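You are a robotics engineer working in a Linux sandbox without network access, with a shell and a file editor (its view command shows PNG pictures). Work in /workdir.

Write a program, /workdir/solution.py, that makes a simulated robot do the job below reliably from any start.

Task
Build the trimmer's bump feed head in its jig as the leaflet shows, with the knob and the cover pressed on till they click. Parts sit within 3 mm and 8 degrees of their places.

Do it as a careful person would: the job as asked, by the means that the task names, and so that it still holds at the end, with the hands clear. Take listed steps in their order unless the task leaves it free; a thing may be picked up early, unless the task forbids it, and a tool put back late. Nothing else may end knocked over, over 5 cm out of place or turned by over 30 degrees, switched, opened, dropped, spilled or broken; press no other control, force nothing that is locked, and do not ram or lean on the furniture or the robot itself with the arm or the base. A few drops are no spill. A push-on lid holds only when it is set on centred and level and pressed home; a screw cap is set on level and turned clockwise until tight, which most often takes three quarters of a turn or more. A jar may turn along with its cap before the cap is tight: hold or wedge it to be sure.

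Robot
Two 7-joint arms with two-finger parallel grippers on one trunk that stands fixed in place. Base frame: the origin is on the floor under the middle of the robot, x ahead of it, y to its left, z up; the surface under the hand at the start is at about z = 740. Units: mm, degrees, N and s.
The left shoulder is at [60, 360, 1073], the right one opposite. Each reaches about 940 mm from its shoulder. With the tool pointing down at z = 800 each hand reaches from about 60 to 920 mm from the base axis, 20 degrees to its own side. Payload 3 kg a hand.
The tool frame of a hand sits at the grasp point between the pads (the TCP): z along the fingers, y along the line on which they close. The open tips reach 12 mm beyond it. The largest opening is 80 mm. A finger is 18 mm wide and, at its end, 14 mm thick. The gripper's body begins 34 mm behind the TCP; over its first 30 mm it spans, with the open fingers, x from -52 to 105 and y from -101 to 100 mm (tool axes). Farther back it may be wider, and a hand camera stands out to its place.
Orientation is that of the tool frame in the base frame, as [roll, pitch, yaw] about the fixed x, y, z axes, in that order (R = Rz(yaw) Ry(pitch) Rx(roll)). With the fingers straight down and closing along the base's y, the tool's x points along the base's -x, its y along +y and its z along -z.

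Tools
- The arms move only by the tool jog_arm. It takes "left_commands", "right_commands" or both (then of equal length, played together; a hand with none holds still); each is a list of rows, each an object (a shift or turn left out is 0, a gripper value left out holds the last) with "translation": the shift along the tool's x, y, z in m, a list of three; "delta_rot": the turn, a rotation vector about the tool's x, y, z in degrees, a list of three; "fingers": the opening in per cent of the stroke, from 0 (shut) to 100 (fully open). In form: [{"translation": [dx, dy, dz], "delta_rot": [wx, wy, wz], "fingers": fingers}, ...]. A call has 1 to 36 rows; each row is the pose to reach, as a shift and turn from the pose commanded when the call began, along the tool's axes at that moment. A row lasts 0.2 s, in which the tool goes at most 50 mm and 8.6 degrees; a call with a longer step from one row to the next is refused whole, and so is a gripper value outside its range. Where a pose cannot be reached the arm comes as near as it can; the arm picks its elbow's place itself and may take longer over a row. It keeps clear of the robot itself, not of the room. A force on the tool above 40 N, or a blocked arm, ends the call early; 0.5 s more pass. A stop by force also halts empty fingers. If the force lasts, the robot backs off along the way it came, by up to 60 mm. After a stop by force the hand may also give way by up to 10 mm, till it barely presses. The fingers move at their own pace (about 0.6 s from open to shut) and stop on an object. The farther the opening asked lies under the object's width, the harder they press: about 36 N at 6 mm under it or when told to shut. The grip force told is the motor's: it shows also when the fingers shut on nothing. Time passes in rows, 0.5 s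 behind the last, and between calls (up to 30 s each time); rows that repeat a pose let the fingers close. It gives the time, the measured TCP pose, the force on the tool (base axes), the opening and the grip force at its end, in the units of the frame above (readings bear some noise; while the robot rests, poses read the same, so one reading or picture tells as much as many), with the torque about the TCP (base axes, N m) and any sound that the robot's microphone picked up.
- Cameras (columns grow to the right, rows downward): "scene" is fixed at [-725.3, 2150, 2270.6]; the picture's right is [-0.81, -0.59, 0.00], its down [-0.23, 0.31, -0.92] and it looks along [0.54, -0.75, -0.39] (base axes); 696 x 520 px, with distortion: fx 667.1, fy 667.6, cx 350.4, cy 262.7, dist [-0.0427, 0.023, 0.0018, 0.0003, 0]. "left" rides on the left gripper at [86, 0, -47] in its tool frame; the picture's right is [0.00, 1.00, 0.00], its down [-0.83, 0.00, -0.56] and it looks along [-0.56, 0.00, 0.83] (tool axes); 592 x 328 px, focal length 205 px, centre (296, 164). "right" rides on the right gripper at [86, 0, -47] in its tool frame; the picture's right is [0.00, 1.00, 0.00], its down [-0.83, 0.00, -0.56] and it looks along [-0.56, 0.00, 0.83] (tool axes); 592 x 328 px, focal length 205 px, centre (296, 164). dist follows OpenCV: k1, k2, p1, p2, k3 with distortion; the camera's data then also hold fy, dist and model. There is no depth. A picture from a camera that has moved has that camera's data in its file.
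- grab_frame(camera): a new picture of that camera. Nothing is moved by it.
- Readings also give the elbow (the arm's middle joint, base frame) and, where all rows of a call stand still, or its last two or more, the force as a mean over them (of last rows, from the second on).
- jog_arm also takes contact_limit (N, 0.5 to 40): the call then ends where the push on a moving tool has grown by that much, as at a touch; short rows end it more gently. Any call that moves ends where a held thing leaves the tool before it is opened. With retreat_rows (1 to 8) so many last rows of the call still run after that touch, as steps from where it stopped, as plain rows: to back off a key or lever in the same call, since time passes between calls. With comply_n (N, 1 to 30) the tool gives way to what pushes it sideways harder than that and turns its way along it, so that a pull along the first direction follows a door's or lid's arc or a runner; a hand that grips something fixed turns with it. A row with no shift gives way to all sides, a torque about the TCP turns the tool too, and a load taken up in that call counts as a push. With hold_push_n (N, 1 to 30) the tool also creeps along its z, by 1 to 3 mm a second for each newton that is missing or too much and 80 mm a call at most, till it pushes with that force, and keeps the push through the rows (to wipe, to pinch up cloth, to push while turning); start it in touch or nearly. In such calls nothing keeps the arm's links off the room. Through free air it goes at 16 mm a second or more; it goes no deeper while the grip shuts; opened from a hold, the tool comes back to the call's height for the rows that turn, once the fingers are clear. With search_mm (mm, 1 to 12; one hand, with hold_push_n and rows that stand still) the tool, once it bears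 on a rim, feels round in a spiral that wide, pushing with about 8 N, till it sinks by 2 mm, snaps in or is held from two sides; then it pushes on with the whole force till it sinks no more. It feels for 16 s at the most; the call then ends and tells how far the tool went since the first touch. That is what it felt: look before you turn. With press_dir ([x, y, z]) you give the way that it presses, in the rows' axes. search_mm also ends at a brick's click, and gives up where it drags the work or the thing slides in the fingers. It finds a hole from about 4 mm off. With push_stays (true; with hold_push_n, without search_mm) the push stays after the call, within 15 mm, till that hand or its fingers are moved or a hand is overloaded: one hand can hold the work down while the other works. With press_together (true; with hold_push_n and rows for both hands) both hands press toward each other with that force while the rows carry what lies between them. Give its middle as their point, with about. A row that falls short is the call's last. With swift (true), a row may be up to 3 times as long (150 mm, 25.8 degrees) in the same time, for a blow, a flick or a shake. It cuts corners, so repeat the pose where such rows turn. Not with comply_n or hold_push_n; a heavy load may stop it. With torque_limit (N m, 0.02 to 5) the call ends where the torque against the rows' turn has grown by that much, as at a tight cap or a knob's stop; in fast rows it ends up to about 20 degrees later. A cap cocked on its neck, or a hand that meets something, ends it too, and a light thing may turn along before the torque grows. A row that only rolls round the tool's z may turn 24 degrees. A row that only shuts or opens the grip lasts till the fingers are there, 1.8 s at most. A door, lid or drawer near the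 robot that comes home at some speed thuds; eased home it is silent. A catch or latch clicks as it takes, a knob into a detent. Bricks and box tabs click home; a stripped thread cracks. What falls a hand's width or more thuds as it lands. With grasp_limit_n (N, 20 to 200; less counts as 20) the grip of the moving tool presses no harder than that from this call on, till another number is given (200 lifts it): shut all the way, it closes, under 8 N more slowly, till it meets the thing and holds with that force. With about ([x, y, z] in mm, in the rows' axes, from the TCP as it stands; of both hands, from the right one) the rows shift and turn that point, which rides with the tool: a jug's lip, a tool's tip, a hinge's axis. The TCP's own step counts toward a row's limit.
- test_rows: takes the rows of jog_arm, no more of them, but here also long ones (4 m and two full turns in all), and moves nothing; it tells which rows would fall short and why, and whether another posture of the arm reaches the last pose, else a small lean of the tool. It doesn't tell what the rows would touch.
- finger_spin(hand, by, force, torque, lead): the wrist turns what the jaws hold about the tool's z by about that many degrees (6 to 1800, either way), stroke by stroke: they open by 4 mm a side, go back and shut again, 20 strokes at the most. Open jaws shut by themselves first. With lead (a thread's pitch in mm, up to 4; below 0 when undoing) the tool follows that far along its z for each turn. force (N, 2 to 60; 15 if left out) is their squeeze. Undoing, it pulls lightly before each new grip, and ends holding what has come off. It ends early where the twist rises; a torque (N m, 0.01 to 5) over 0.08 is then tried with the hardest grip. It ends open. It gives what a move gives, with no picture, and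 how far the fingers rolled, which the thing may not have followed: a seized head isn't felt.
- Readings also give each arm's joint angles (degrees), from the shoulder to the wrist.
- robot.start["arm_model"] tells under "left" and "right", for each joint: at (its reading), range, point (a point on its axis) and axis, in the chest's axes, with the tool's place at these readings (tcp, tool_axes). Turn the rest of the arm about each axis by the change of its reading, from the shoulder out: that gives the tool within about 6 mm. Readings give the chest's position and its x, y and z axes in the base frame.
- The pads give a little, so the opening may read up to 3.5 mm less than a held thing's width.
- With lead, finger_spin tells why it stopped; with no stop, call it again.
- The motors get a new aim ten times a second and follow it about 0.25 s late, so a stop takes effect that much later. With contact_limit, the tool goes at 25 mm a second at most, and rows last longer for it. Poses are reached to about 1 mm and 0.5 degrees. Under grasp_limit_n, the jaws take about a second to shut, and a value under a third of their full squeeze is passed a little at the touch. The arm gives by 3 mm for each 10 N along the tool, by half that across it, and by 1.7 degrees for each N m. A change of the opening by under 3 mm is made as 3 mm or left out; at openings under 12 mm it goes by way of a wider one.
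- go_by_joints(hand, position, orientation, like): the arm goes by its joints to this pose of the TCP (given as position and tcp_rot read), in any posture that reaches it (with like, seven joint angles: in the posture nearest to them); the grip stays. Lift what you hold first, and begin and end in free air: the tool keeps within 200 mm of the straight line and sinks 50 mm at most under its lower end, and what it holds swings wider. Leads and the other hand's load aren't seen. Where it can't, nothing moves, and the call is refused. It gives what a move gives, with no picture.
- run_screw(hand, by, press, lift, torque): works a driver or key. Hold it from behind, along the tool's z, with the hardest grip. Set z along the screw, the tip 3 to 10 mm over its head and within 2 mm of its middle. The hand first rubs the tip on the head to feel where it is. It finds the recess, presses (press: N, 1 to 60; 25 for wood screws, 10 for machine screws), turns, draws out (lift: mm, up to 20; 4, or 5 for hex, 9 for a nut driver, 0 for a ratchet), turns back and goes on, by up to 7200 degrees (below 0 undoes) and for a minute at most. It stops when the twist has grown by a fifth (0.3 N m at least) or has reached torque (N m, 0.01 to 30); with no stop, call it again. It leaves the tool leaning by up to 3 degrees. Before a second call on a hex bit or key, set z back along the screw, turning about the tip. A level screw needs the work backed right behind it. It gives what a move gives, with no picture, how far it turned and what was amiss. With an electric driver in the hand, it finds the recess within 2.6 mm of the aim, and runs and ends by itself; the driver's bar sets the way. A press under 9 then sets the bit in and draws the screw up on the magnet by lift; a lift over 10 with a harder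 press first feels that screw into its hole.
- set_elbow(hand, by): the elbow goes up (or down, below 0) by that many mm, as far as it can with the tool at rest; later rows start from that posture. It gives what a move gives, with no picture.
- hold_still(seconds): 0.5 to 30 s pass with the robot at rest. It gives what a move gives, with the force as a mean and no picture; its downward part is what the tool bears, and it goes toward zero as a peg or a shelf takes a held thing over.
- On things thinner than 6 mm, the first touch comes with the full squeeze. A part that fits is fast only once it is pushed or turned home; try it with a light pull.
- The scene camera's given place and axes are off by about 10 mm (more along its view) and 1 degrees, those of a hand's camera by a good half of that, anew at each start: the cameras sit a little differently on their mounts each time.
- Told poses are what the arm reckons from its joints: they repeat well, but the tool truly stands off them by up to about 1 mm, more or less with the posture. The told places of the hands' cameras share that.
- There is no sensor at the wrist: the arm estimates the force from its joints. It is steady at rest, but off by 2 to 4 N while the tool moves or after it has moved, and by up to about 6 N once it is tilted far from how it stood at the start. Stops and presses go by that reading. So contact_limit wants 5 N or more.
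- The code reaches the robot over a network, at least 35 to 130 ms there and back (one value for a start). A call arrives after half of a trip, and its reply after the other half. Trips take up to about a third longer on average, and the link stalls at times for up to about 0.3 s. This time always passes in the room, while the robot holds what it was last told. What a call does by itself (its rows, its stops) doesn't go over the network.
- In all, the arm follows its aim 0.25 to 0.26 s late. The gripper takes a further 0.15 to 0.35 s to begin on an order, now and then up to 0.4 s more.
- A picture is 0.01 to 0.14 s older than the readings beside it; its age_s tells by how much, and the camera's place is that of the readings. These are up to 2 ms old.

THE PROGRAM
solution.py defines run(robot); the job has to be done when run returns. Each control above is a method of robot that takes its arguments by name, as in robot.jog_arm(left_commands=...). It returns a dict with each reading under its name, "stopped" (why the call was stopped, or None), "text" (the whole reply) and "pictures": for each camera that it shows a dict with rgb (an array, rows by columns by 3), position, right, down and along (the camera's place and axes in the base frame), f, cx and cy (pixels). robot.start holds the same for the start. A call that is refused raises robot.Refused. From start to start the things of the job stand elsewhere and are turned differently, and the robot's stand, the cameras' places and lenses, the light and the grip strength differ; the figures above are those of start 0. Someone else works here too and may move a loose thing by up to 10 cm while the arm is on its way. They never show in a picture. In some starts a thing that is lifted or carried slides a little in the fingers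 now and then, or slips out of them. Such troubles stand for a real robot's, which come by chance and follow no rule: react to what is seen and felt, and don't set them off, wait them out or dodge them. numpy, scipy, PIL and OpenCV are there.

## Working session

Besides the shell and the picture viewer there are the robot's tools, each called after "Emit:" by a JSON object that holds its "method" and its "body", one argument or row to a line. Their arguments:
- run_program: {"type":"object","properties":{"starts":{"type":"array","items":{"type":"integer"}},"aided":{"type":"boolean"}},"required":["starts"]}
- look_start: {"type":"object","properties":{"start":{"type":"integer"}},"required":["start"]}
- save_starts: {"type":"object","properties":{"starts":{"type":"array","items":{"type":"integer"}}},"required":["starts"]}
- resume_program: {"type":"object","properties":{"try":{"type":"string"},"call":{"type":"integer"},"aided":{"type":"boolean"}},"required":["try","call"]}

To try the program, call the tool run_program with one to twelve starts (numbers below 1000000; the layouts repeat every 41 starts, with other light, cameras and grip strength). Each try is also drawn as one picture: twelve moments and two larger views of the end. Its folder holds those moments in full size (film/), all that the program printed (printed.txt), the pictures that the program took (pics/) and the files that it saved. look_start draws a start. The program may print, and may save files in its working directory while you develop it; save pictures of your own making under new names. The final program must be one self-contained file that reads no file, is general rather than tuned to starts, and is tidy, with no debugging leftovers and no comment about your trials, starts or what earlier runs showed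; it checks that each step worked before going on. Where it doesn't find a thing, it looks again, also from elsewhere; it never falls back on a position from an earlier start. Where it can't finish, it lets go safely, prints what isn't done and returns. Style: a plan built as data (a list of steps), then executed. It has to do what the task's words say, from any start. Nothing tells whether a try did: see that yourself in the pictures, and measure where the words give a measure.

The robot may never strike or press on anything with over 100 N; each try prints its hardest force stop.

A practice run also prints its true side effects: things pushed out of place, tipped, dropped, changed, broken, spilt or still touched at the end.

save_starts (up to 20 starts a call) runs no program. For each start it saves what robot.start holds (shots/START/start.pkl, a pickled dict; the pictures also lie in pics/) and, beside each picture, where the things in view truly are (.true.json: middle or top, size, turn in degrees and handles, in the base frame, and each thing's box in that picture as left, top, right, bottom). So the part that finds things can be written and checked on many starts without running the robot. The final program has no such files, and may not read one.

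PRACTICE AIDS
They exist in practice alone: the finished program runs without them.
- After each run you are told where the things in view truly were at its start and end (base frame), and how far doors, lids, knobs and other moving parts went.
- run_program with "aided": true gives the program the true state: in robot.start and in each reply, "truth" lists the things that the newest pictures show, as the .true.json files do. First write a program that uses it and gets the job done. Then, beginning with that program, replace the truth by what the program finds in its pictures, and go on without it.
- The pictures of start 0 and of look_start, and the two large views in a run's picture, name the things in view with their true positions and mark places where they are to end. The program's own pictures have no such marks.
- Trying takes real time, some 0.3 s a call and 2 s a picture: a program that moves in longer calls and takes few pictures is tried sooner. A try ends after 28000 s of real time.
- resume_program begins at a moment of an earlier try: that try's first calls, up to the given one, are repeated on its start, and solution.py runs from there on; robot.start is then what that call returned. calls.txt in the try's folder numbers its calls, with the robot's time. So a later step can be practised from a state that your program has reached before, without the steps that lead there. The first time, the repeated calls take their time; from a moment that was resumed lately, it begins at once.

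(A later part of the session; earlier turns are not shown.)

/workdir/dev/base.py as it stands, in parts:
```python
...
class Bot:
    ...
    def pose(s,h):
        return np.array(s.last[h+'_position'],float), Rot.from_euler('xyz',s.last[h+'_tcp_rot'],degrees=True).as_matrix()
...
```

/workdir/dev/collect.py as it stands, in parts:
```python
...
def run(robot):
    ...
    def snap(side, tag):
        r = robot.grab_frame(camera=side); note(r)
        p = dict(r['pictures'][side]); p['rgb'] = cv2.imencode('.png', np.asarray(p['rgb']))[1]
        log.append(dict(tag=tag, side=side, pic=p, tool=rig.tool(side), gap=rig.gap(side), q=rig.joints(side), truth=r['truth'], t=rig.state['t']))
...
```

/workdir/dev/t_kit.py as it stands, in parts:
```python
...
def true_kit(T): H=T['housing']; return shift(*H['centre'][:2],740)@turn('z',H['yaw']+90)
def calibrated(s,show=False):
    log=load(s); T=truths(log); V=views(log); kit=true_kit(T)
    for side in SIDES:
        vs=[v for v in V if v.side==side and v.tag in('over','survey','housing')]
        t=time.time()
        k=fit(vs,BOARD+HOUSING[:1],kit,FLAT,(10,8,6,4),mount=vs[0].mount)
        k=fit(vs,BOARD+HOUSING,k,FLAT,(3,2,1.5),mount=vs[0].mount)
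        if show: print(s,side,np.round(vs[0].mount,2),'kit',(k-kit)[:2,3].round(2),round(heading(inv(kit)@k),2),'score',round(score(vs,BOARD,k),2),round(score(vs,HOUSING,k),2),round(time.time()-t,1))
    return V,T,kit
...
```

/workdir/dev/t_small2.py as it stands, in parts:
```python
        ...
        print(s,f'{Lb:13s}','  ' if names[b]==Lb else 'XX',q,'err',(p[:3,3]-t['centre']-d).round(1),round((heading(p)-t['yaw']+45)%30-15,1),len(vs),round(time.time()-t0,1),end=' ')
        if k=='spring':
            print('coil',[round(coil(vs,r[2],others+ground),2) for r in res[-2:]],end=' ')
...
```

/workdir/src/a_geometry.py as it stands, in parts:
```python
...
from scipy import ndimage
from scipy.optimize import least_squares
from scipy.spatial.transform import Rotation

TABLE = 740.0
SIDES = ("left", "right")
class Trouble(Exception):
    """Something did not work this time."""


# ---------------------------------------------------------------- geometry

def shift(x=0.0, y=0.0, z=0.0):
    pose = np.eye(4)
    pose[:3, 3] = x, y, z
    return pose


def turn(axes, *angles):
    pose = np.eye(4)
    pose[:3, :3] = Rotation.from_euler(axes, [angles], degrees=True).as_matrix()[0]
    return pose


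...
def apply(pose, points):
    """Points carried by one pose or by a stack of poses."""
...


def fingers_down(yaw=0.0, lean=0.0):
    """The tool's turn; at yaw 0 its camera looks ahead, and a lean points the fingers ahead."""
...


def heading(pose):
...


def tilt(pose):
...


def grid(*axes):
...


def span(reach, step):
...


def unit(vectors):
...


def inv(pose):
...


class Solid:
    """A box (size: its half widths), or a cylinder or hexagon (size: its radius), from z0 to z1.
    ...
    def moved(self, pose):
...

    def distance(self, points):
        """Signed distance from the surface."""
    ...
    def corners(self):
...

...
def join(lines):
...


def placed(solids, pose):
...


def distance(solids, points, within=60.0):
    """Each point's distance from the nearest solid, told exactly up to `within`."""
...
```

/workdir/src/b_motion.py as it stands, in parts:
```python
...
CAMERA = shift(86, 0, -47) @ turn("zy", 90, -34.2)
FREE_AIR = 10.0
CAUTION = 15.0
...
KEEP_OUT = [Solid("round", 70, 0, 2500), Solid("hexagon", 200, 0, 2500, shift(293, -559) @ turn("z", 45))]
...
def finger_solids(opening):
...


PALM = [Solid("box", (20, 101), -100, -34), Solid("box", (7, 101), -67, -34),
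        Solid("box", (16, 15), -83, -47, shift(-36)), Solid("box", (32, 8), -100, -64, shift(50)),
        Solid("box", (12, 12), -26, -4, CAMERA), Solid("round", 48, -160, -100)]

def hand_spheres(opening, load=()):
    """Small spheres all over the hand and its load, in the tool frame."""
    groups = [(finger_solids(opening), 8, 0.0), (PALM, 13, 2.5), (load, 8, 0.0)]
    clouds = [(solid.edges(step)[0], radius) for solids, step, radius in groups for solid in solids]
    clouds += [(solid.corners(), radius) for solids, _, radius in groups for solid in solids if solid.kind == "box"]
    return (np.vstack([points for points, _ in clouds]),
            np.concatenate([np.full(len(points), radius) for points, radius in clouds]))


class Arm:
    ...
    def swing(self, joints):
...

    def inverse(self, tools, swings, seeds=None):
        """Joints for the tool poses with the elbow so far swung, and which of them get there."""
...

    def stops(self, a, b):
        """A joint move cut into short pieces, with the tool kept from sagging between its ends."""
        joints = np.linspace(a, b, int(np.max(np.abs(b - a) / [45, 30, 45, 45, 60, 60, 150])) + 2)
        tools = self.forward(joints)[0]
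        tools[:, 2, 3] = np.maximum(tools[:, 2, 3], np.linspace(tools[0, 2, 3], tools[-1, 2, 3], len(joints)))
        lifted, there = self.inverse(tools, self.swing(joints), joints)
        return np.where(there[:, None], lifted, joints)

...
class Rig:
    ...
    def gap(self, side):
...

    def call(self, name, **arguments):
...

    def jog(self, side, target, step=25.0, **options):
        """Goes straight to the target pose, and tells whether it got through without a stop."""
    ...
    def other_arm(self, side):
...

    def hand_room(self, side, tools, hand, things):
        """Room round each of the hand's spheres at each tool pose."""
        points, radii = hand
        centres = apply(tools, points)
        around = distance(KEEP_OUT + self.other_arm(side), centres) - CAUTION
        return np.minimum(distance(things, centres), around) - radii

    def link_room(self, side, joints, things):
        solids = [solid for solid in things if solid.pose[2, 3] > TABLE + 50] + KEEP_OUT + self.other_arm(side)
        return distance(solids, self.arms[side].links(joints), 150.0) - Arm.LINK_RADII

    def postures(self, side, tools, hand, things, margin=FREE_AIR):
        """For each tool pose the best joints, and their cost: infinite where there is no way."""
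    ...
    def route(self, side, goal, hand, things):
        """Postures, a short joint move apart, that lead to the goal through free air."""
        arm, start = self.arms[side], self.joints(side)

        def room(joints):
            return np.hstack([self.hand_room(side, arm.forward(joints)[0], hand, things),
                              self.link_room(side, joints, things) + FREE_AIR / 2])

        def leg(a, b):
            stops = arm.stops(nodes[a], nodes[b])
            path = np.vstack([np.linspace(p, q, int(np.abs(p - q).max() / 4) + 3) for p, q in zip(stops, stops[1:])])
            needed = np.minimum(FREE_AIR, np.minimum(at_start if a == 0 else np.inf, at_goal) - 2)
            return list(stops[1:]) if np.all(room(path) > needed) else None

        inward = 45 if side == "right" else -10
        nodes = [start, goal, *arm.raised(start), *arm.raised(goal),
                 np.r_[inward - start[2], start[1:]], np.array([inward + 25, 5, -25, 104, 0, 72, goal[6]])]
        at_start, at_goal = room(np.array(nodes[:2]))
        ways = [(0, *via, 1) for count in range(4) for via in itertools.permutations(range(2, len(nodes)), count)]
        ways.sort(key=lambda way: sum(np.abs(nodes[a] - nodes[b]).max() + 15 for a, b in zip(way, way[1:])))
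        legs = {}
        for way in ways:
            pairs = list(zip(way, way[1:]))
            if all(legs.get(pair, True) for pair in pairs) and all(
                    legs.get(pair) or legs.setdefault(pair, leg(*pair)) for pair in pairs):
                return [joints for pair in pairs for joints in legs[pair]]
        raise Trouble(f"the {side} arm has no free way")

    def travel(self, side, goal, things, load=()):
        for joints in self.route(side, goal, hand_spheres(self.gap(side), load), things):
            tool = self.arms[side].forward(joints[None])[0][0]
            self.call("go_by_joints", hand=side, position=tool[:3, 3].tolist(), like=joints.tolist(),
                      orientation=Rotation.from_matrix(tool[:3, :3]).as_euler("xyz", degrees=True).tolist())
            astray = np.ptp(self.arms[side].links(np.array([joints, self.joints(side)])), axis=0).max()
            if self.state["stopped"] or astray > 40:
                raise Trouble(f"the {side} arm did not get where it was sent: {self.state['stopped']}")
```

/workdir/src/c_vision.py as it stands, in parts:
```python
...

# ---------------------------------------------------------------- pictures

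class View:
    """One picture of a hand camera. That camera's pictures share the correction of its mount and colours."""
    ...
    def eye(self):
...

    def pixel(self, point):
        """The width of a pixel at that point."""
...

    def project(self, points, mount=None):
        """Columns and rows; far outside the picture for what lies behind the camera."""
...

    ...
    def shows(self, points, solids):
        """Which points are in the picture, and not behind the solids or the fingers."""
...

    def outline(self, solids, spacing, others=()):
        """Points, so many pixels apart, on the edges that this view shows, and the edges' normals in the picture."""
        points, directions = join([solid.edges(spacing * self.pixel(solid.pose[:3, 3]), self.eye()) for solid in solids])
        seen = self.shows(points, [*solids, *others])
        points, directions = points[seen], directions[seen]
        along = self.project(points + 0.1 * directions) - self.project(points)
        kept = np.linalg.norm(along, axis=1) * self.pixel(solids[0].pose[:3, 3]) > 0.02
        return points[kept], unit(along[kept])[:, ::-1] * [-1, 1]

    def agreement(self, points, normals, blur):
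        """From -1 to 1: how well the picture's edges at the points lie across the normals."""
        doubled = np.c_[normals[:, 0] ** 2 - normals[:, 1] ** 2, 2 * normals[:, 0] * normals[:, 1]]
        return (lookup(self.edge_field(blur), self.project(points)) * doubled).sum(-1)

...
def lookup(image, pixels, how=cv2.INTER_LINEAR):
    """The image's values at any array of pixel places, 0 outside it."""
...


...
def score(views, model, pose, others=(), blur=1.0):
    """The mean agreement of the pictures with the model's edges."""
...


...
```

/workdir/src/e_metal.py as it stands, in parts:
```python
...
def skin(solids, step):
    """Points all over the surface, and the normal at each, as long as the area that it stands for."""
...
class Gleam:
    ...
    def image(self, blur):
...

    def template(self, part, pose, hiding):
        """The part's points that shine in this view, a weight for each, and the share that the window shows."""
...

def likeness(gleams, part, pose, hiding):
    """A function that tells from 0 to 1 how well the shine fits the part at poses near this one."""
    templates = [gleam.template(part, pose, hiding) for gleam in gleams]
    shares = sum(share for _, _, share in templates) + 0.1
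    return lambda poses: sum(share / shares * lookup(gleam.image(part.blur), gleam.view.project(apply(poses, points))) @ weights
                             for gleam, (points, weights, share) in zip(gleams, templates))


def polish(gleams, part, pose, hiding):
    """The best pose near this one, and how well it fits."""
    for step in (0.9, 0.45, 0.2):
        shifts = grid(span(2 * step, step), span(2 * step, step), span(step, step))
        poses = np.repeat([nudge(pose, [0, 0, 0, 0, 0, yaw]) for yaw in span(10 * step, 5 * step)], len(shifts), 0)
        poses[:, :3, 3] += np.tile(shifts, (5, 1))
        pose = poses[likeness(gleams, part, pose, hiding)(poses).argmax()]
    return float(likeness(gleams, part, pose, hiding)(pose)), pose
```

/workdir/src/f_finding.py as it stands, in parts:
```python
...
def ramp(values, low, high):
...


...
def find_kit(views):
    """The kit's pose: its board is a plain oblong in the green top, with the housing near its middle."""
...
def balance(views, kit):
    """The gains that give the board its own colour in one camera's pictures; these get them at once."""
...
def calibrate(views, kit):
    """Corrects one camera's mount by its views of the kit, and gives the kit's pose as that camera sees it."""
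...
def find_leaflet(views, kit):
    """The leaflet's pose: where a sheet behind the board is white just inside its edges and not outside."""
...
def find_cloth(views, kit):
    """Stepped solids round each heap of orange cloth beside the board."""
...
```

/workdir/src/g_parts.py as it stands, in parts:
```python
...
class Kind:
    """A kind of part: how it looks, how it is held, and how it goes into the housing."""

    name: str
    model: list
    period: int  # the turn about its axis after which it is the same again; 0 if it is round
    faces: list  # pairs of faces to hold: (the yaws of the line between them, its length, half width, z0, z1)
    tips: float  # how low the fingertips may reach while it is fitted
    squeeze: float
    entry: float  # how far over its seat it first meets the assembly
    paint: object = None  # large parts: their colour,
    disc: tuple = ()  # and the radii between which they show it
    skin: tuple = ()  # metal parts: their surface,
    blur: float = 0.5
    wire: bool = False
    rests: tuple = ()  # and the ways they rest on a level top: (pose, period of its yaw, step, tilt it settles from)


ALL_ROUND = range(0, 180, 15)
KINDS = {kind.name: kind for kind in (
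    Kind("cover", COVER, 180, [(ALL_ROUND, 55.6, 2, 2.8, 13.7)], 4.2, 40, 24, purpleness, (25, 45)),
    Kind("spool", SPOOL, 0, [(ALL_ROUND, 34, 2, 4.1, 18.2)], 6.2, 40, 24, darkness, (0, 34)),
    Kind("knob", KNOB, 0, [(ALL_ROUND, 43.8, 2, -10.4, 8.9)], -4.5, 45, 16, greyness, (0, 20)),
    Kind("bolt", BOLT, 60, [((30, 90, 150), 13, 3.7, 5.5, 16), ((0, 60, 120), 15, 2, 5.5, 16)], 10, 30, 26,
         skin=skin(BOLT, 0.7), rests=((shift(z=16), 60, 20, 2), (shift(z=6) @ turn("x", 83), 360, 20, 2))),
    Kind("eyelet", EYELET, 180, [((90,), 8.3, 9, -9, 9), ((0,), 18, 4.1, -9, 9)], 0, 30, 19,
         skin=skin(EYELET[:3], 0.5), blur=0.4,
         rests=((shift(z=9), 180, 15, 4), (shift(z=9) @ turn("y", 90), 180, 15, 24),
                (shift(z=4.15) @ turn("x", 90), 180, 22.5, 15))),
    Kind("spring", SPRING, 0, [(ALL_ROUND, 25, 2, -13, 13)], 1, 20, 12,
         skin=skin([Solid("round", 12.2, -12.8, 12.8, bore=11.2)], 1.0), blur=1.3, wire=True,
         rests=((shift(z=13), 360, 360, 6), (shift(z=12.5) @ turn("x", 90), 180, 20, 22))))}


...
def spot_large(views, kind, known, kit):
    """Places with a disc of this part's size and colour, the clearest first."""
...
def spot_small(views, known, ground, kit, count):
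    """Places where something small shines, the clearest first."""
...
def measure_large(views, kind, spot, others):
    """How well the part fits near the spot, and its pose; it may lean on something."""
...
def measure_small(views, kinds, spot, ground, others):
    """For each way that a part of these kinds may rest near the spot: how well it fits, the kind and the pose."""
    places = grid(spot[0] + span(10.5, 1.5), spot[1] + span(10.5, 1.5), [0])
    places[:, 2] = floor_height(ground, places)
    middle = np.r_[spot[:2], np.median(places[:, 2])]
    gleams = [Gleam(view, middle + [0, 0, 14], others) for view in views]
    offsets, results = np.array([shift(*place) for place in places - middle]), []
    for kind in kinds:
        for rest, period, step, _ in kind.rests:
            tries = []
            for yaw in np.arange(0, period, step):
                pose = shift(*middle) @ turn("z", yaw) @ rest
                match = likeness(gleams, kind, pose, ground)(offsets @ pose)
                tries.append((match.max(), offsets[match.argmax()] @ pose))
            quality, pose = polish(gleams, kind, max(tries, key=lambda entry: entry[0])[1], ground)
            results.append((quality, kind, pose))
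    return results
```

View /workdir/pics/a.png

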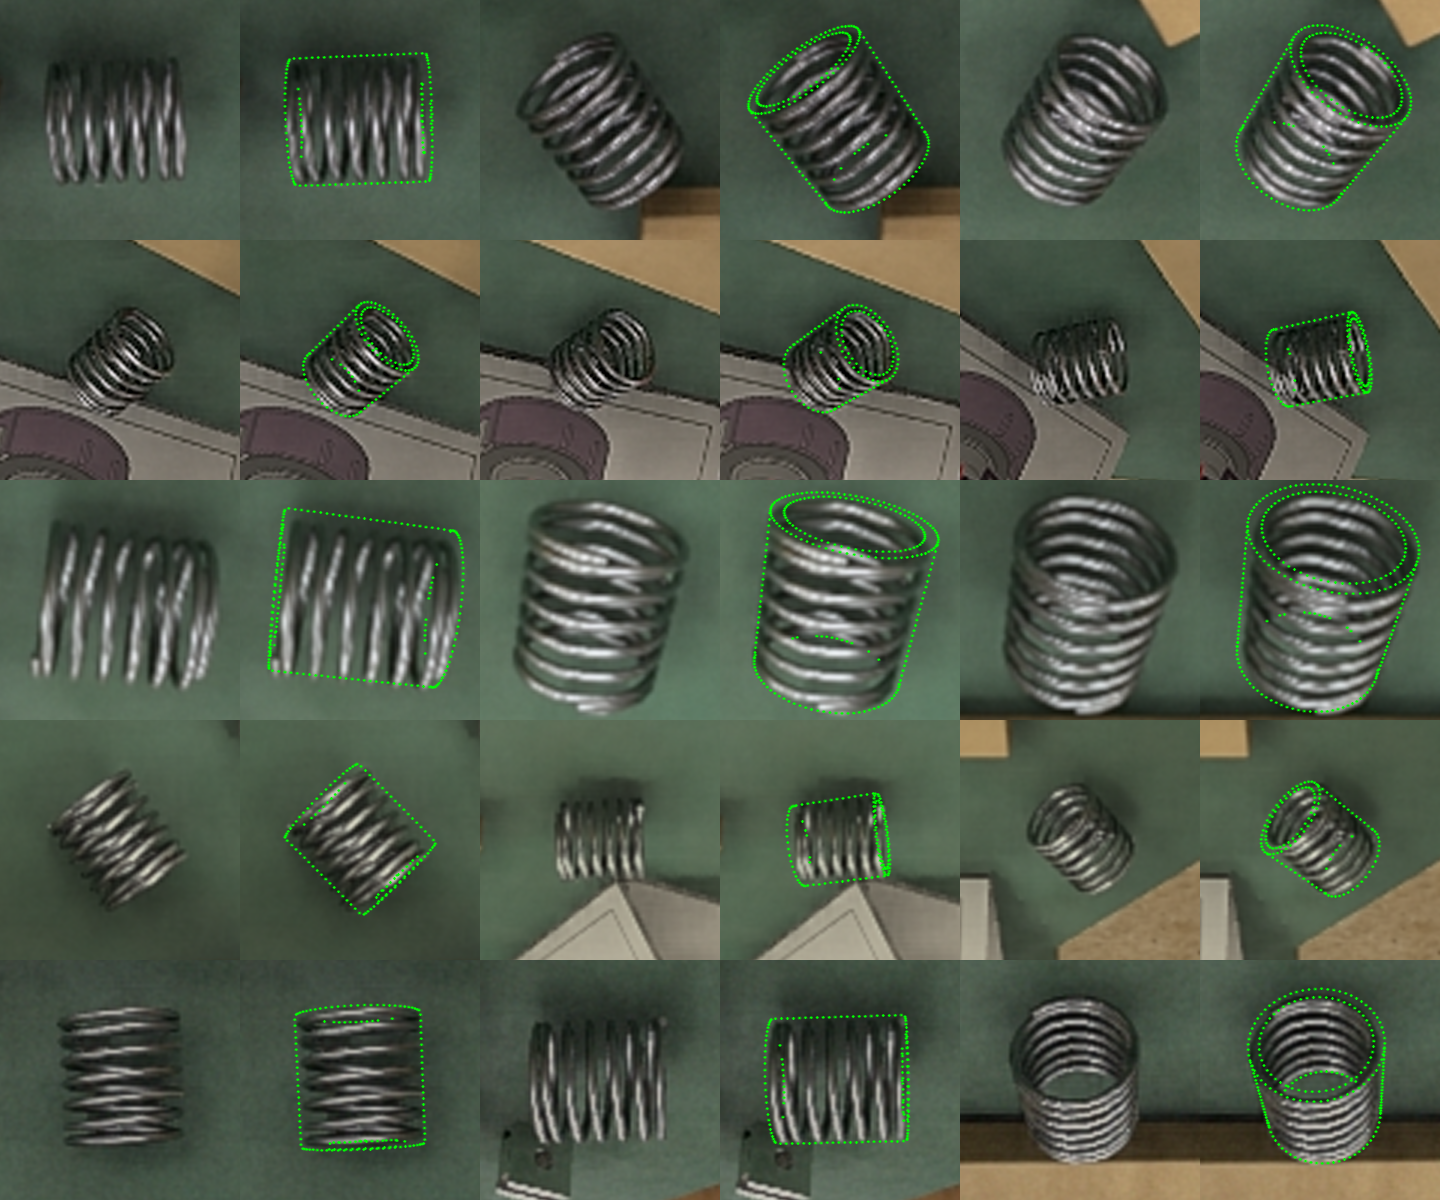

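```bash
cd /workdir && python3 - <<'E'
p='src/e_metal.py'; t=open(p).read()
a=t.index('def likeness'); b=t.index('def polish')
t=t[:a]+'''def likeness(gleams, part, pose, hiding):
    """A function that tells from 0 to 1 how well the shine, and a wire's edges, fit the part at poses near this one."""
    templates = [gleam.template(part, pose, hiding) for gleam in gleams]
    shares = sum(share for _, _, share in templates) + 0.1
    coils = [gleam.view.traced(apply(pose, part.wire[0]), part.wire[1] @ pose[:3, :3].T, hiding)
             for gleam in gleams if part.wire]

    def like(poses):
        shine = sum(share / shares * lookup(gleam.image(part.blur), gleam.view.project(apply(poses, points))) @ weights
                    for gleam, (points, weights, share) in zip(gleams, templates))
        edges = sum(gleam.view.agreement(apply(poses @ inv(pose), points), normals, 0.6).sum(-1)
                    for gleam, (points, normals) in zip(gleams, coils))
        return 0.7 * shine + 1.2 * edges / (sum(len(points) for points, _ in coils) + 20) if part.wire else shine

    return like


'''+t[b:]
open(p,'w').write(t)
p='src/c_vision.py'; t=open(p).read()
a=t.index('    def outline('); b=t.index('    def agreement')
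t=t[:a]+'''    def traced(self, points, directions, solids):
        """Those points of some lines that this view shows, and the lines' normals in the picture."""
        seen = self.shows(points, solids)
        points, directions = points[seen], directions[seen]
        along = self.project(points + 0.1 * directions) - self.project(points)
        kept = np.linalg.norm(along, axis=1) * np.linalg.norm(points - self.eye(), axis=1) > 0.02 * self.focus
        return points[kept], unit(along[kept])[:, ::-1] * [-1, 1]

    def outline(self, solids, spacing, others=()):
        """The solids' edges, traced with points so many pixels apart."""
        lines = [solid.edges(spacing * self.pixel(solid.pose[:3, 3]), self.eye()) for solid in solids]
        return self.traced(*join(lines), [*solids, *others])

'''+t[b:]
open(p,'w').write(t)
p='src/g_parts.py'; t=open(p).read()
t=t.replace("    wire: bool = False\n","    wire: tuple = ()\n")
t=t.replace("blur=1.3, wire=True,\n","blur=1.3,\n         wire=join([Solid(\"round\", 11.6, z - 2.4, z + 2.4).edges(2) for z in (-9.6, 0, 9.6)]),\n")
open(p,'w').write(t)
p='dev/t_small2.py'; t=open(p).read()
t=t[:t.index("        if k=='spring':")]+"        print(round((heading(p)-t['yaw']+90)%180-90))\n"
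open(p,'w').write(t)
E
cd dev && (python3 t_small2.py spring bolt > /tmp/o1 & python3 t_small2.py eyelet0 eyelet1 > /tmp/o2; wait; cat /tmp/o1 /tmp/o2 | sort -k2,3)
```

```text
124 bolt lying       [0.18 0.78 0.48 0.52 0.58 0.42 0.47] err [-0.4  0.2 -0.8] 0.0 3 4.6 -90
131 bolt lying       [0.15 0.77 0.44 0.44 0.57 0.42 0.45] err [-0.1  0.1 -0.2] 4.0 3 4.6 4
133 bolt lying       [0.24 0.82 0.54 0.58 0.57 0.41 0.54] err [ 0.8  0.3 -0.4] 0.2 3 5.2 -90
148 bolt lying       [0.64 0.8  0.59 0.6  0.59 0.41 0.52] err [ 1.   0.2 -0.3] 4.2 3 4.7 4
123 bolt up          [0.8  0.2  0.23 0.24 0.19 0.22 0.24] err [0.5 0.4 0. ] 0.5 3 4.6 -90
125 bolt up          [0.88 0.26 0.3  0.27 0.31 0.28 0.33] err [ 0.3  0.1 -0.4] -2.0 3 4.4 28
127 bolt up          [0.74 0.22 0.23 0.24 0.2  0.21 0.21] err [-0.4 -0.6 -0.5] -2.2 3 4.7 -32
128 bolt up          [0.87 0.28 0.25 0.27 0.31 0.32 0.34] err [-0.1 -0.2  0. ] -1.0 3 4.7 29
130 bolt up          [0.81 0.2  0.26 0.27 0.23 0.28 0.31] err [ 0.1  0.6 -0.6] -0.2 3 4.7 -30
132 bolt up          [0.79 0.29 0.23 0.24 0.27 0.24 0.31] err [ 0.5  0.3 -0.2] -0.2 3 5.3 30
134 bolt up          [0.78 0.23 0.22 0.22 0.26 0.27 0.29] err [ 0.1 -0.  -0.5] 0.0 3 5.2 -90
135 bolt up          [0.81 0.3  0.26 0.27 0.29 0.32 0.33] err [ 0.2 -0.2  0.2] -1.5 3 4.8 88
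138 bolt up          [0.8  0.22 0.26 0.28 0.23 0.25 0.27] err [ 1.1 -0.2 -0.3] 2.0 3 5.0 32
141 bolt up          [0.83 0.53 0.62 0.6  0.38 0.35 0.38] err [-0.1  0.2 -0.4] -0.5 3 4.8 -30
142 bolt up          [0.83 0.2  0.25 0.26 0.28 0.19 0.3 ] err [0.2 0.1 0.2] 1.8 3 4.8 -88
143 bolt up          [0.76 0.45 0.24 0.25 0.33 0.3  0.34] err [-0.   0.1 -1.9] 1.0 3 4.3 -29
144 bolt up          [0.81 0.18 0.21 0.22 0.23 0.25 0.27] err [0.7 0.3 0. ] -1.5 3 4.8 -32
151 bolt up          [0.85 0.21 0.23 0.23 0.26 0.26 0.25] err [ 0.4 -0.1  0.1] 0.2 3 4.8 -90
153 bolt up          [0.82 0.19 0.22 0.24 0.26 0.28 0.28] err [0.7 0.5 0. ] -0.5 3 4.5 30
156 bolt up          [0.55 0.41 0.33 0.34 0.38 0.36 0.39] err [ 0.6  0.7 -1.6] -1.5 3 4.4 88
157 bolt up          [0.81 0.24 0.25 0.21 0.25 0.28 0.3 ] err [-0.1 -0.3  0. ] 0.5 3 4.9 30
161 bolt up          [0.81 0.29 0.26 0.26 0.27 0.25 0.29] err [ 0.3 -0.2 -0.1] 2.0 3 4.9 -88
128 eyelet flat      [0.27 0.59 0.44 0.47 0.84 0.5  0.55] err [0.1 0.  0.6] 3.2 3 4.5 33
133 eyelet flat      [0.24 0.6  0.39 0.46 0.85 0.54 0.57] err [-0.1 -0.3  0. ] 11.2 3 4.9 -49
134 eyelet flat      [0.   0.37 0.36 0.31 0.55 0.41 0.42] err [ 2.5  2.3 -1.7] -0.2 1 1.7 0
141 eyelet flat      [0.34 0.58 0.33 0.39 0.84 0.53 0.46] err [-0.5  0.3  1. ] -4.8 3 4.7 25
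142 eyelet flat      [0.28 0.57 0.44 0.53 0.86 0.54 0.58] err [-0.2  0.3  0.1] 0.5 3 4.6 0
142 eyelet flat      [0.32 0.6  0.41 0.46 0.85 0.54 0.55] err [-0.2  0.6  0.4] 14.8 3 4.5 75
143 eyelet flat      [0.22 0.57 0.47 0.47 0.82 0.53 0.54] err [-0.3 -1.2  0.1] -0.2 3 5.0 90
156 eyelet flat      [0.23 0.57 0.38 0.43 0.83 0.52 0.53] err [0.2 0.4 0.7] 0.2 3 4.6 0
157 eyelet flat      [0.52 0.59 0.46 0.53 0.75 0.53 0.53] err [-0.3  0.7 -0.3] -9.0 3 4.6 81
157 eyelet flat      [0.56 0.57 0.37 0.43 0.58 0.39 0.43] err [-0.5  0.2  0.4] -3.8 3 4.6 -4
131 eyelet side      [0.25 0.52 0.69 0.77 0.48 0.46 0.47] err [-0.1  1.2 -0. ] -0.8 3 5.0 89
141 eyelet side      [0.69 0.56 0.65 0.7  0.56 0.34 0.41] err [-0.9 -0.7 -3.5] 0.2 3 3.9 -90
153 eyelet side      [0.28 0.41 0.65 0.73 0.38 0.37 0.42] err [-0.3  0.3  0.8] 0.2 3 4.8 -90
123 eyelet up        [0.27 0.5  0.8  0.71 0.39 0.42 0.43] err [ 0.  -0.1  0.4] 0.0 3 4.5 -90
123 eyelet up        [0.31 0.53 0.85 0.79 0.48 0.37 0.41] err [-0.1 -0.2  0.7] 0.2 3 4.7 -90
124 eyelet up        [0.25 0.51 0.81 0.74 0.48 0.39 0.46] err [-0.4 -0.2 -0.5] 0.0 3 4.6 -90
124 eyelet up        [0.29 0.6  0.82 0.78 0.5  0.4  0.5 ] err [-0.3 -0.2  0.5] -0.5 3 4.7 90
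125 eyelet up        [0.3  0.57 0.88 0.81 0.55 0.37 0.41] err [-0.1  0.2  0.4] -0.5 3 4.4 90
125 eyelet up        [0.39 0.64 0.84 0.81 0.54 0.39 0.44] err [ 0.1 -0.1  0.2] 0.5 3 4.1 -90
127 eyelet up        [0.4  0.59 0.84 0.8  0.51 0.38 0.5 ] err [ 0.4 -0.2  0.2] -0.2 3 4.8 90
127 eyelet up        [0.62 0.59 0.84 0.79 0.54 0.44 0.48] err [0.2 0.2 0.5] 0.2 3 4.6 -90
128 eyelet up        [0.26 0.48 0.84 0.74 0.42 0.38 0.4 ] err [-0.3 -0.1  0.5] 0.0 3 4.7 -90
130 eyelet up        [0.37 0.46 0.72 0.67 0.37 0.4  0.41] err [ 0.1 -0.2  0.2] 0.2 3 4.5 -90
130 eyelet up     XX [0.7  0.53 0.66 0.64 0.48 0.44 0.4 ] err [ 1.7 -1.1 -6.8] -3.5 3 4.6 -4
131 eyelet up        [0.45 0.48 0.77 0.7  0.46 0.37 0.46] err [-0.2 -0.2  0.9] 0.5 3 4.7 -90
132 eyelet up        [0.25 0.56 0.84 0.79 0.52 0.39 0.48] err [-0.1 -0.1  0.2] -0.8 3 5.3 89
132 eyelet up     XX [0.   0.19 0.   0.02 0.14 0.15 0.22] err [-4.9 15.4  3.3] -14.2 1 1.5 16
133 eyelet up        [0.27 0.54 0.83 0.76 0.47 0.4  0.45] err [0.1 0.1 0.2] -0.5 3 5.3 90
134 eyelet up        [0.47 0.59 0.86 0.81 0.57 0.47 0.49] err [0.1 0.2 0.5] 0.2 3 4.9 -90
135 eyelet up        [0.26 0.56 0.83 0.78 0.57 0.45 0.46] err [-0.   0.   0.5] 0.2 3 5.5 -90
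135 eyelet up        [0.7  0.51 0.74 0.71 0.46 0.28 0.44] err [-0.4  0.   0.7] -0.5 3 4.8 90
138 eyelet up        [0.28 0.48 0.77 0.75 0.44 0.38 0.44] err [ 0.2 -0.3 -0.3] 0.2 3 5.3 -90
138 eyelet up        [0.28 0.52 0.83 0.78 0.43 0.42 0.46] err [ 0.4 -0.1  0.6] 0.2 3 5.3 -90
143 eyelet up        [0.27 0.55 0.85 0.74 0.45 0.47 0.45] err [-0.  -0.4 -0.4] 0.0 3 4.9 -90
144 eyelet up        [0.31 0.49 0.78 0.71 0.51 0.39 0.48] err [-0.1  0.2  1. ] 0.5 3 4.4 -90
144 eyelet up        [0.57 0.54 0.76 0.72 0.48 0.35 0.45] err [0.  0.5 0.2] 1.0 3 4.4 -89
148 eyelet up        [0.31 0.51 0.79 0.75 0.37 0.37 0.42] err [-0.1 -0.1  0.5] 0.0 3 4.2 -90
148 eyelet up        [0.37 0.46 0.81 0.73 0.43 0.48 0.45] err [ 0.1 -0.2  0.2] -0.5 3 4.7 90
151 eyelet up        [0.25 0.51 0.78 0.7  0.42 0.4  0.42] err [0.5 0.4 0.4] 0.2 3 4.8 -90
151 eyelet up        [0.28 0.53 0.73 0.69 0.51 0.51 0.53] err [ 0.1 -0.   0.1] 0.5 3 4.5 -90
153 eyelet up        [0.23 0.57 0.85 0.8  0.45 0.41 0.47] err [ 0.2 -0.3  0.4] -0.8 3 5.2 89
156 eyelet up        [0.29 0.51 0.78 0.72 0.48 0.42 0.44] err [-0.1 -0.1  0.1] -0.2 3 5.0 90
161 eyelet up        [0.31 0.49 0.81 0.73 0.45 0.43 0.46] err [0.3 0.2 0.2] 0.0 3 3.7 -90
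161 eyelet up        [0.66 0.5  0.8  0.7  0.43 0.41 0.42] err [-0.2  0.1  0.4] -0.5 3 3.9 90
123 spring lying     [0.31 0.54 0.42 0.47 0.52 0.62 0.8 ] err [ 0.6 -0.6  0.3] -1.0 3 4.5 -1
128 spring lying     [0.31 0.46 0.47 0.44 0.52 0.48 0.55] err [ 2.6  7.1 -0.7] 13.5 3 4.5 -16
134 spring lying     [0.33 0.51 0.41 0.46 0.54 0.67 0.84] err [0.6 0.3 1.8] 1.0 3 4.7 1
144 spring lying     [0.39 0.51 0.47 0.51 0.56 0.53 0.74] err [-1.8  0.1  0. ] 1.7 3 4.3 2
153 spring lying     [0.35 0.48 0.37 0.42 0.45 0.56 0.85] err [-0.6 -0.4  0.4] -2.0 3 4.6 -2
124 spring up        [0.34 0.45 0.35 0.37 0.57 0.91 0.68] err [0.1 0.1 0.1] 14.8 3 4.7 15
127 spring up        [0.31 0.48 0.37 0.4  0.58 0.94 0.64] err [ 0.8 -0.6  1.1] -12.0 3 4.7 18
130 spring up        [0.41 0.47 0.39 0.43 0.52 0.91 0.65] err [-0.1  0.1  1.3] 6.0 3 4.2 -24
131 spring up        [0.28 0.46 0.31 0.34 0.5  0.94 0.68] err [0.1 0.9 0.2] 4.0 3 4.6 34
132 spring up        [0.31 0.47 0.35 0.37 0.56 0.94 0.69] err [0.2 0.8 0.6] 9.5 3 4.7 10
133 spring up        [0.3  0.48 0.34 0.38 0.59 0.89 0.72] err [ 0.6 -0.3  1.6] 8.5 3 4.9 8
135 spring up        [0.34 0.47 0.37 0.4  0.57 0.97 0.71] err [0.5 0.2 1.5] 12.5 3 4.8 12
141 spring up        [0.01 0.48 0.33 0.37 0.51 0.83 0.74] err [-0.  -0.7 -0.6] -10.5 1 1.5 20
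142 spring up        [0.34 0.42 0.37 0.39 0.43 0.88 0.61] err [-0.7 -0.1  0.6] 8.8 3 5.3 69
148 spring up        [0.32 0.46 0.35 0.38 0.56 0.97 0.72] err [-0.2 -0.2  1.5] 13.8 3 4.9 -76
151 spring up        [0.35 0.44 0.35 0.39 0.5  0.94 0.75] err [0.1 0.2 0.9] -3.2 3 4.6 27
156 spring up        [0.34 0.48 0.37 0.4  0.58 0.95 0.65] err [-0.6  0.8  0. ] 3.2 3 4.7 33
157 spring up        [0.35 0.48 0.38 0.41 0.59 0.97 0.7 ] err [ 0.2 -0.1  1.1] 6.0 3 4.8 -54
161 spring up        [0.25 0.46 0.32 0.35 0.57 0.94 0.78] err [ 0.5 -0.3  1.1] 0.0 3 4.8 -90
```

```bash
cd /workdir && python3 - <<'E'
p='src/g_parts.py'; t=open(p).read()
t=t.replace('''            results.append((quality, kind, pose))
''','''            sunk = distance(ground, apply(pose, kind.skin[0])).min() < -3
            results.append((quality - 0.2 * sunk, kind, pose))
''')
open(p,'w').write(t)
p='src/b_motion.py'; t=open(p).read()
t=t.replace('''def hand_spheres(opening, load=()):
    """Small spheres all over the hand and its load, in the tool frame."""
    groups = [(finger_solids(opening), 8, 0.0), (PALM, 13, 2.5), (load, 8, 0.0)]
    clouds = [(solid.edges(step)[0], radius) for solids, step, radius in groups for solid in solids]
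    clouds += [(solid.corners(), radius) for solids, _, radius in groups for solid in solids if solid.kind == "box"]
    return (np.vstack([points for points, _ in clouds]),
            np.concatenate([np.full(len(points), radius) for points, radius in clouds]))
''','''def cloud(solids, step):
    """Points on the solids' edges and corners."""
    return np.vstack([solid.edges(step)[0] for solid in solids]
                     + [solid.corners() for solid in solids if solid.kind == "box"])


def hand_cloud(opening, load=()):
    return np.vstack([cloud(PALM, 13), cloud([*finger_solids(opening), *load], 8)])
''')
t=t.replace('''        """Room round each of the hand's spheres at each tool pose."""
        points, radii = hand
        centres = apply(tools, points)
        around = distance(KEEP_OUT + self.other_arm(side), centres) - CAUTION
        return np.minimum(distance(things, centres), around) - radii
''','''        """Room round each of the hand's points at each tool pose."""
        points = apply(tools, hand)
        return np.minimum(distance(things, points), distance(KEEP_OUT + self.other_arm(side), points) - CAUTION)
''')
t=t.replace('''        solids = [solid for solid in things if solid.pose[2, 3] > TABLE + 50] + KEEP_OUT + self.other_arm(side)
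''','''        solids = [solid for solid in things if solid.extent.max() > 40] + KEEP_OUT + self.other_arm(side)
''')
t=t.replace("hand_spheres(self.gap(side), load)","hand_cloud(self.gap(side), load)")
t=t.replace("FREE_AIR = 10.0","FREE_AIR = 12.0")
t=t.replace('''    def stops(self, a, b):''','''    def like(self, joints, tool):
        """A posture like this one for a tool pose nearby."""
        found, there = self.inverse(tool[None], self.swing(joints[None]), joints[None])
        return found[0] if there[0] else None

    def stops(self, a, b):''')
open(p,'w').write(t)
E
cat > src/h_bench.py <<'E'
from g_parts import *  # DEV
LOG = []  # DEV


# ---------------------------------------------------------------- looking round the bench

PARKING = {"left": ((500, 430, 1130), (450, 430, 1130), (500, 380, 1140)),
           "right": ((620, -340, 1110), (600, -300, 1130), (560, -260, 1140))}
OVERVIEWS = ((620, 150, -15), (500, 60, -5), (600, 40, 10), (450, 200, -20))
LEFTWARD = {"left": 1, "right": -1}
SURE = {"large": 0.33, "small": 0.62}


def up_to(height):
    return Solid("box", (2000, 2000), 0, height)


@dataclass(eq=False)
class Item:
    """A loose part, as well as it is known; its pose is as the camera of one side sees it."""

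    kind: Kind
    pose: np.ndarray
    quality: float
    side: str = None
    views: list = field(default_factory=list)

    def solids(self):
        return placed(self.kind.model, self.pose)

    def sure(self):
        return self.quality > SURE["large" if self.kind.paint else "small"]


class Bench:
    """What stands on the table, and the looks that tell it."""

    def __init__(self, rig):
        self.rig = rig
        self.mounts, self.gains = {side: np.zeros(6) for side in SIDES}, dict.fromkeys(SIDES, 1.0)
        self.random = np.random.default_rng(0)
        self.unseen = [up_to(TABLE + 270)]  # room that may hold anything
        self.kit, self.housing = np.eye(4), {}
        self.ground, self.standing, self.overview = [], [], []
        self.items, self.fitted = [], []

    def assembly(self, side):
        """The parts that are in the housing."""
        return [solid for kind, seat in self.fitted for solid in placed(kind.model, self.housing[side] @ seat)]

    def landmarks(self, without=None):
        """What rises over the board and the table."""
        top = max([58.5] + [seat[2, 3] + max(solid.pose[2, 3] + solid.half for solid in kind.model)
                            for kind, seat in self.fitted])
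        housing = [Solid("round", 48.5, 14, top, self.kit)] if self.ground else []
        return housing + self.standing + [solid for item in self.items if item is not without for solid in item.solids()]

    def things(self, without=None):
        return [up_to(TABLE), *self.unseen, *self.ground, *self.landmarks(without)]

    def snap(self, side):
        picture = self.rig.call("grab_frame", camera=side)["pictures"][side]
        LOG.append(dict(side=side, pic={**picture, 'rgb': cv2.imencode('.jpg', np.asarray(picture['rgb']), [1, 99, cv2.IMWRITE_JPEG_SAMPLING_FACTOR, cv2.IMWRITE_JPEG_SAMPLING_FACTOR_444])[1]}, tool=self.rig.tool(side), gap=self.rig.gap(side), truth=self.rig.state.get('truth'), t=self.rig.state['t'], tag=getattr(self, 'tag', ''), mount=self.mounts[side], gains=self.gains))  # DEV
        return View(picture, self.rig.tool(side), self.rig.gap(side), self.mounts[side], self.gains[side])

    def reach(self, side, tools):
        """Takes the hand to the first of these poses that it can get to."""
        joints, costs = self.rig.postures(side, np.array(tools), hand_cloud(80), self.things())
        if np.isinf(costs).all():
            raise Trouble(f"the {side} arm has no room")
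        first = np.isfinite(costs).argmax()
        if np.abs(self.rig.tool(side) - tools[first]).max() > 3:
            self.rig.travel(side, joints[first], self.things())

    def park(self, side):
        self.reach(side, [shift(*place) @ fingers_down() for place in PARKING[side]])

    def make_room(self, side):
        self.park(SIDES[side == "left"])

    def viewpoints(self, side, targets, reach, count, without):
        """Postures from which the camera sees the targets from about so far, from many sides, against a plain ground."""
        draws = self.random.uniform((0, -38, 0, -0.5, -0.35), (360, 38, 1, 0.5, 0.25), (1000, 5))
        aims = targets[self.random.integers(len(targets), size=len(draws))]
        tools = np.array([shift(*aim) @ fingers_down(yaw, lean)
                          @ shift(*-apply(CAMERA, np.array([[across, down, 1]]) * (0.9 * reach + 170 * far ** 2))[0])
                          for aim, (yaw, lean, far, across, down) in zip(aims, draws)])
        joints, costs = self.rig.postures(side, tools, hand_cloud(self.rig.gap(side)), self.things(), FREE_AIR + 4)
        joints, cameras, costs = (values[np.isfinite(costs)] for values in (joints, tools @ CAMERA, costs))
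        if not len(joints):
            return []
        across, down, along = np.moveaxis(apply(inv(cameras), targets), -1, 0)
        rays = cameras[:, None, :3, 3] - targets
        ranges, rays = np.linalg.norm(rays, axis=2), unit(rays)
        merit = ((np.abs(across) < 1.15 * along) & (down > -0.7 * along) & (down < 0.3 * along)
                 ) * np.minimum(reach / ranges, 1) ** 1.5 * ramp(rays[..., 2], 0.25, 0.85)
        seen = np.nonzero(merit)
        drop = (targets[seen[1], 2] - TABLE) / rays[seen][:, 2]
        steps = np.hstack([-drop[:, None] * [1, 0.5], np.minimum(np.arange(20, 200, 14), ranges[seen][:, None])])
        clear = distance(self.landmarks(without), targets[seen[1], None] + steps[..., None] * rays[seen][:, None], 10.0)
        merit[seen] *= (clear[:, 2:].min(1) > 4) * np.where(clear[:, :2].min(1) > 3, 1, 0.15)
        now, chosen = self.rig.joints(side), []
        for _ in range(count):
            worth = merit.mean(1) * np.exp(-0.06 * costs - np.abs(joints - now).max(1) / 700)
            best = worth.argmax()
            if worth[best] > 0:
                now = joints[best]
                chosen.append(now)
                alike = np.exp(((rays * rays[best]).sum(2) - 1) / 0.1)
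                merit *= 1 - np.sqrt(merit[best] / (merit.max(0) + 1e-9)) * (0.4 + 0.55 * alike)
                merit[best] = 0
        return chosen

    def look(self, side, targets, reach, count, without=None):
        self.make_room(side)
        views = []
        for joints in self.viewpoints(side, targets, reach, count, without):
            try:
                self.rig.travel(side, joints, self.things())
                views.append(self.snap(side))
            except NoWay:
                print('no way to a viewpoint')  # DEV
                continue
        return views

    def look_over(self, spots):
        """Looks from high up, and finds the kit and what stands round it."""
        views = {side: [] for side in SIDES}
        for side in SIDES:
            self.make_room(side)
            for x, y, lean in spots:
                self.reach(side, [shift(x - back, LEFTWARD[side] * y, TABLE + 350) @ fingers_down(0, lean)
                                  for back in (0, 40, 80)])
                views[side].append(self.snap(side))
        self.overview = views["left"] + views["right"]
        self.kit = find_kit(self.overview)
        for side in SIDES:
            self.gains[side] = self.gains[side] * balance(views[side], self.kit)
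        self.place_surroundings(self.overview, doubt=12)
        return views

    def place_surroundings(self, views, doubt=0):
        self.leaflet = find_leaflet(views, self.kit)
        self.standing = placed(LEAFLET, self.leaflet @ shift(-doubt)) + find_cloth(views, self.kit)
        self.ground = placed(BOARD + FIXTURES, self.kit)

    def sweep(self, side):
        """Views of this side's half of the table, with the strip along the leaflet's foot."""
        self.tag = 'survey'  # DEV
        targets = np.vstack([apply(self.kit, grid(np.arange(-160, 150, 50), span(300, 50), [25])),
                             apply(self.leaflet, grid([-22, -16], span(240, 30), [20]))])
        kept = (LEFTWARD[side] * (targets[:, 1] - self.kit[1, 3]) > -60) & (distance(self.landmarks(), targets) > 2)
        return self.look(side, targets[kept], 240, 6)

    def explore(self):
        """Finds the kit, corrects the cameras by it, and lists the loose parts."""
        self.tag = 'over'  # DEV
        for side in SIDES:
            tool = self.rig.tool(side)
            self.rig.jog(side, shift(z=max(TABLE + 335 - tool[2, 3], 0)) @ tool)
        try:
            views = self.look_over(OVERVIEWS[:2])
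        except Trouble:
            views = self.look_over(OVERVIEWS)
        self.unseen = [up_to(TABLE + 65)]
        for side in reversed(SIDES):
            views[side] += self.sweep(side)
            self.tag = 'housing'  # DEV
            views[side] += self.look(side, apply(self.kit, grid((-35, 35), (-35, 35), [62])), 160, 4)
            self.housing[side] = calibrate(views[side], self.kit)
            print('calibrated', side, self.mounts[side].round(1), self.housing[side][:3, 3].round(1), round(heading(self.housing[side]), 1), round(score(views[side][-4:], HOUSING, self.housing[side]), 2))  # DEV
            if score(views[side][-4:], HOUSING, self.housing[side]) < 0.25:
                raise Trouble(f"the {side} camera can't make out the housing")
        self.kit = self.housing["left"].copy()
        self.place_surroundings(views["left"] + views["right"])
        self.list_items(views["left"] + views["right"])

    def survey(self):
        self.items, self.unseen = [], [up_to(TABLE + 65)]
        self.list_items([view for side in SIDES for view in self.sweep(side)])

    def missing(self, kind):
        """How many parts of this kind are not in the housing yet."""
        return kind.count - sum(fitted is kind for fitted, _ in self.fitted)

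    def list_items(self, views):
        self.items = []
        for kind in KINDS.values():
            if kind.paint and self.missing(kind):
                spots = spot_large(views, kind, self.landmarks(), self.kit)
                guesses = (self.make_out(self.best_views(views, spot), [kind], spot) for spot in spots)
                self.items += itertools.islice(filter(Item.sure, guesses), 1)
        kinds = [kind for kind in KINDS.values() if kind.skin and self.missing(kind)]
        wanted = sum(map(self.missing, kinds))
        for spot in spot_small(views, self.landmarks(), self.ground, self.kit, wanted + 3) if kinds else ():
            if sum(item.sure() for item in self.items if item.kind in kinds) < wanted:
                item = self.make_out(self.best_views(views, spot), kinds, spot)
                if item.quality > 0.35:
                    self.items.append(item)
        self.unseen = []

    def best_views(self, views, spot):
        def merit(view):
            ray = view.eye() - spot
            foot = spot - ray * (spot[2] - TABLE) / ray[2]
            plain = 1 if distance(self.landmarks(), np.array([foot, (foot + spot) / 2])).min() > 5 else 0.3
            return view.shows(spot[None], self.landmarks())[0] * plain * ray[2] / np.linalg.norm(ray) ** 2

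        return sorted(views, key=merit)[-4:]

    def make_out(self, views, kinds, spot, without=None):
        """The part of one of these kinds that best fits what the views show near the spot."""
        others = self.landmarks(without)
        if kinds[0].paint:
            quality, pose = measure_large(views, kinds[0], spot, others + self.ground)
            print('   made out', kinds[0].name, round(quality, 2), pose[:3, 3].round(1), round(tilt(pose)), round(heading(pose)))  # DEV
            return Item(kinds[0], pose, quality)
        results = measure_small(views, kinds, spot, self.ground, others)
        quality, kind, pose = max(results, key=lambda result: result[0])
        print('   made out', kind.name, round(quality, 2), pose[:3, 3].round(1), round(tilt(pose)), round(heading(pose)), np.round([r[0] for r in results], 2), len(views))  # DEV
        return Item(kind, pose, quality)

    def inspect(self, item, side):
        """Looks at an item from close by; gives what is there, which takes its place, or None."""
        self.tag = 'close ' + item.kind.name  # DEV
        spot, large = item.pose[:3, 3], bool(item.kind.paint)
        targets = spot + grid((-1, 1), (-1, 1), [0]) * (25 if large else 8) + [0, 0, 10]
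        views = self.look(side, targets, 140 if large else 115, 3, item)
        if not views:
            raise Trouble(f"the {side} camera can't get a close look")
        kinds = [item.kind] if large else [kind for kind in KINDS.values() if kind.skin and self.missing(kind)]
        found = self.make_out(views, kinds, spot + [0, 0, 6], item)
        found.side, found.views = side, views
        self.items.remove(item)
        if found.quality < (0.28 if large else 0.52):
            return None
        self.items.append(found)
        return found
E
python3 - <<'E'
p='/workdir/src/a_geometry.py'; t=open(p).read()
t=t.replace('''    """Something did not work this time."""
''','''    """Something did not work this time."""


class NoWay(Trouble):
    """An arm has no free way to where it should go, and has not moved."""
''')
t=t.replace("from scipy.optimize import least_squares\n","")
open(p,'w').write(t)
p='/workdir/src/b_motion.py'; t=open(p).read()
t=t.replace('raise Trouble(f"the {side} arm has no free way")','raise NoWay(f"the {side} arm has no free way")')
open(p,'w').write(t)
p='/workdir/src/g_parts.py'; t=open(p).read()
t=t.replace('''    paint: object = None''','''    count: int = 1
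    flips: tuple = (np.eye(4),)  # turns that leave it the same, end for end
    paint: object = None''')
t=t.replace("24, purpleness, (25, 45))","24, paint=purpleness, disc=(25, 45))").replace("24, darkness, (0, 34))","24, paint=darkness, disc=(0, 34))").replace("16, greyness, (0, 20))","16, paint=greyness, disc=(0, 20))")
t=t.replace("0, 30, 19,\n","0, 30, 19, 2, END_FOR_END,\n").replace("1, 20, 12,\n","1, 20, 12, 1, END_FOR_END,\n")
t=t.replace("ALL_ROUND = range(0, 180, 15)\n","ALL_ROUND = range(0, 180, 15)\nEND_FOR_END = (np.eye(4), turn(\"y\", 180))\n")
open(p,'w').write(t)
E
```

```text
(no output)
```

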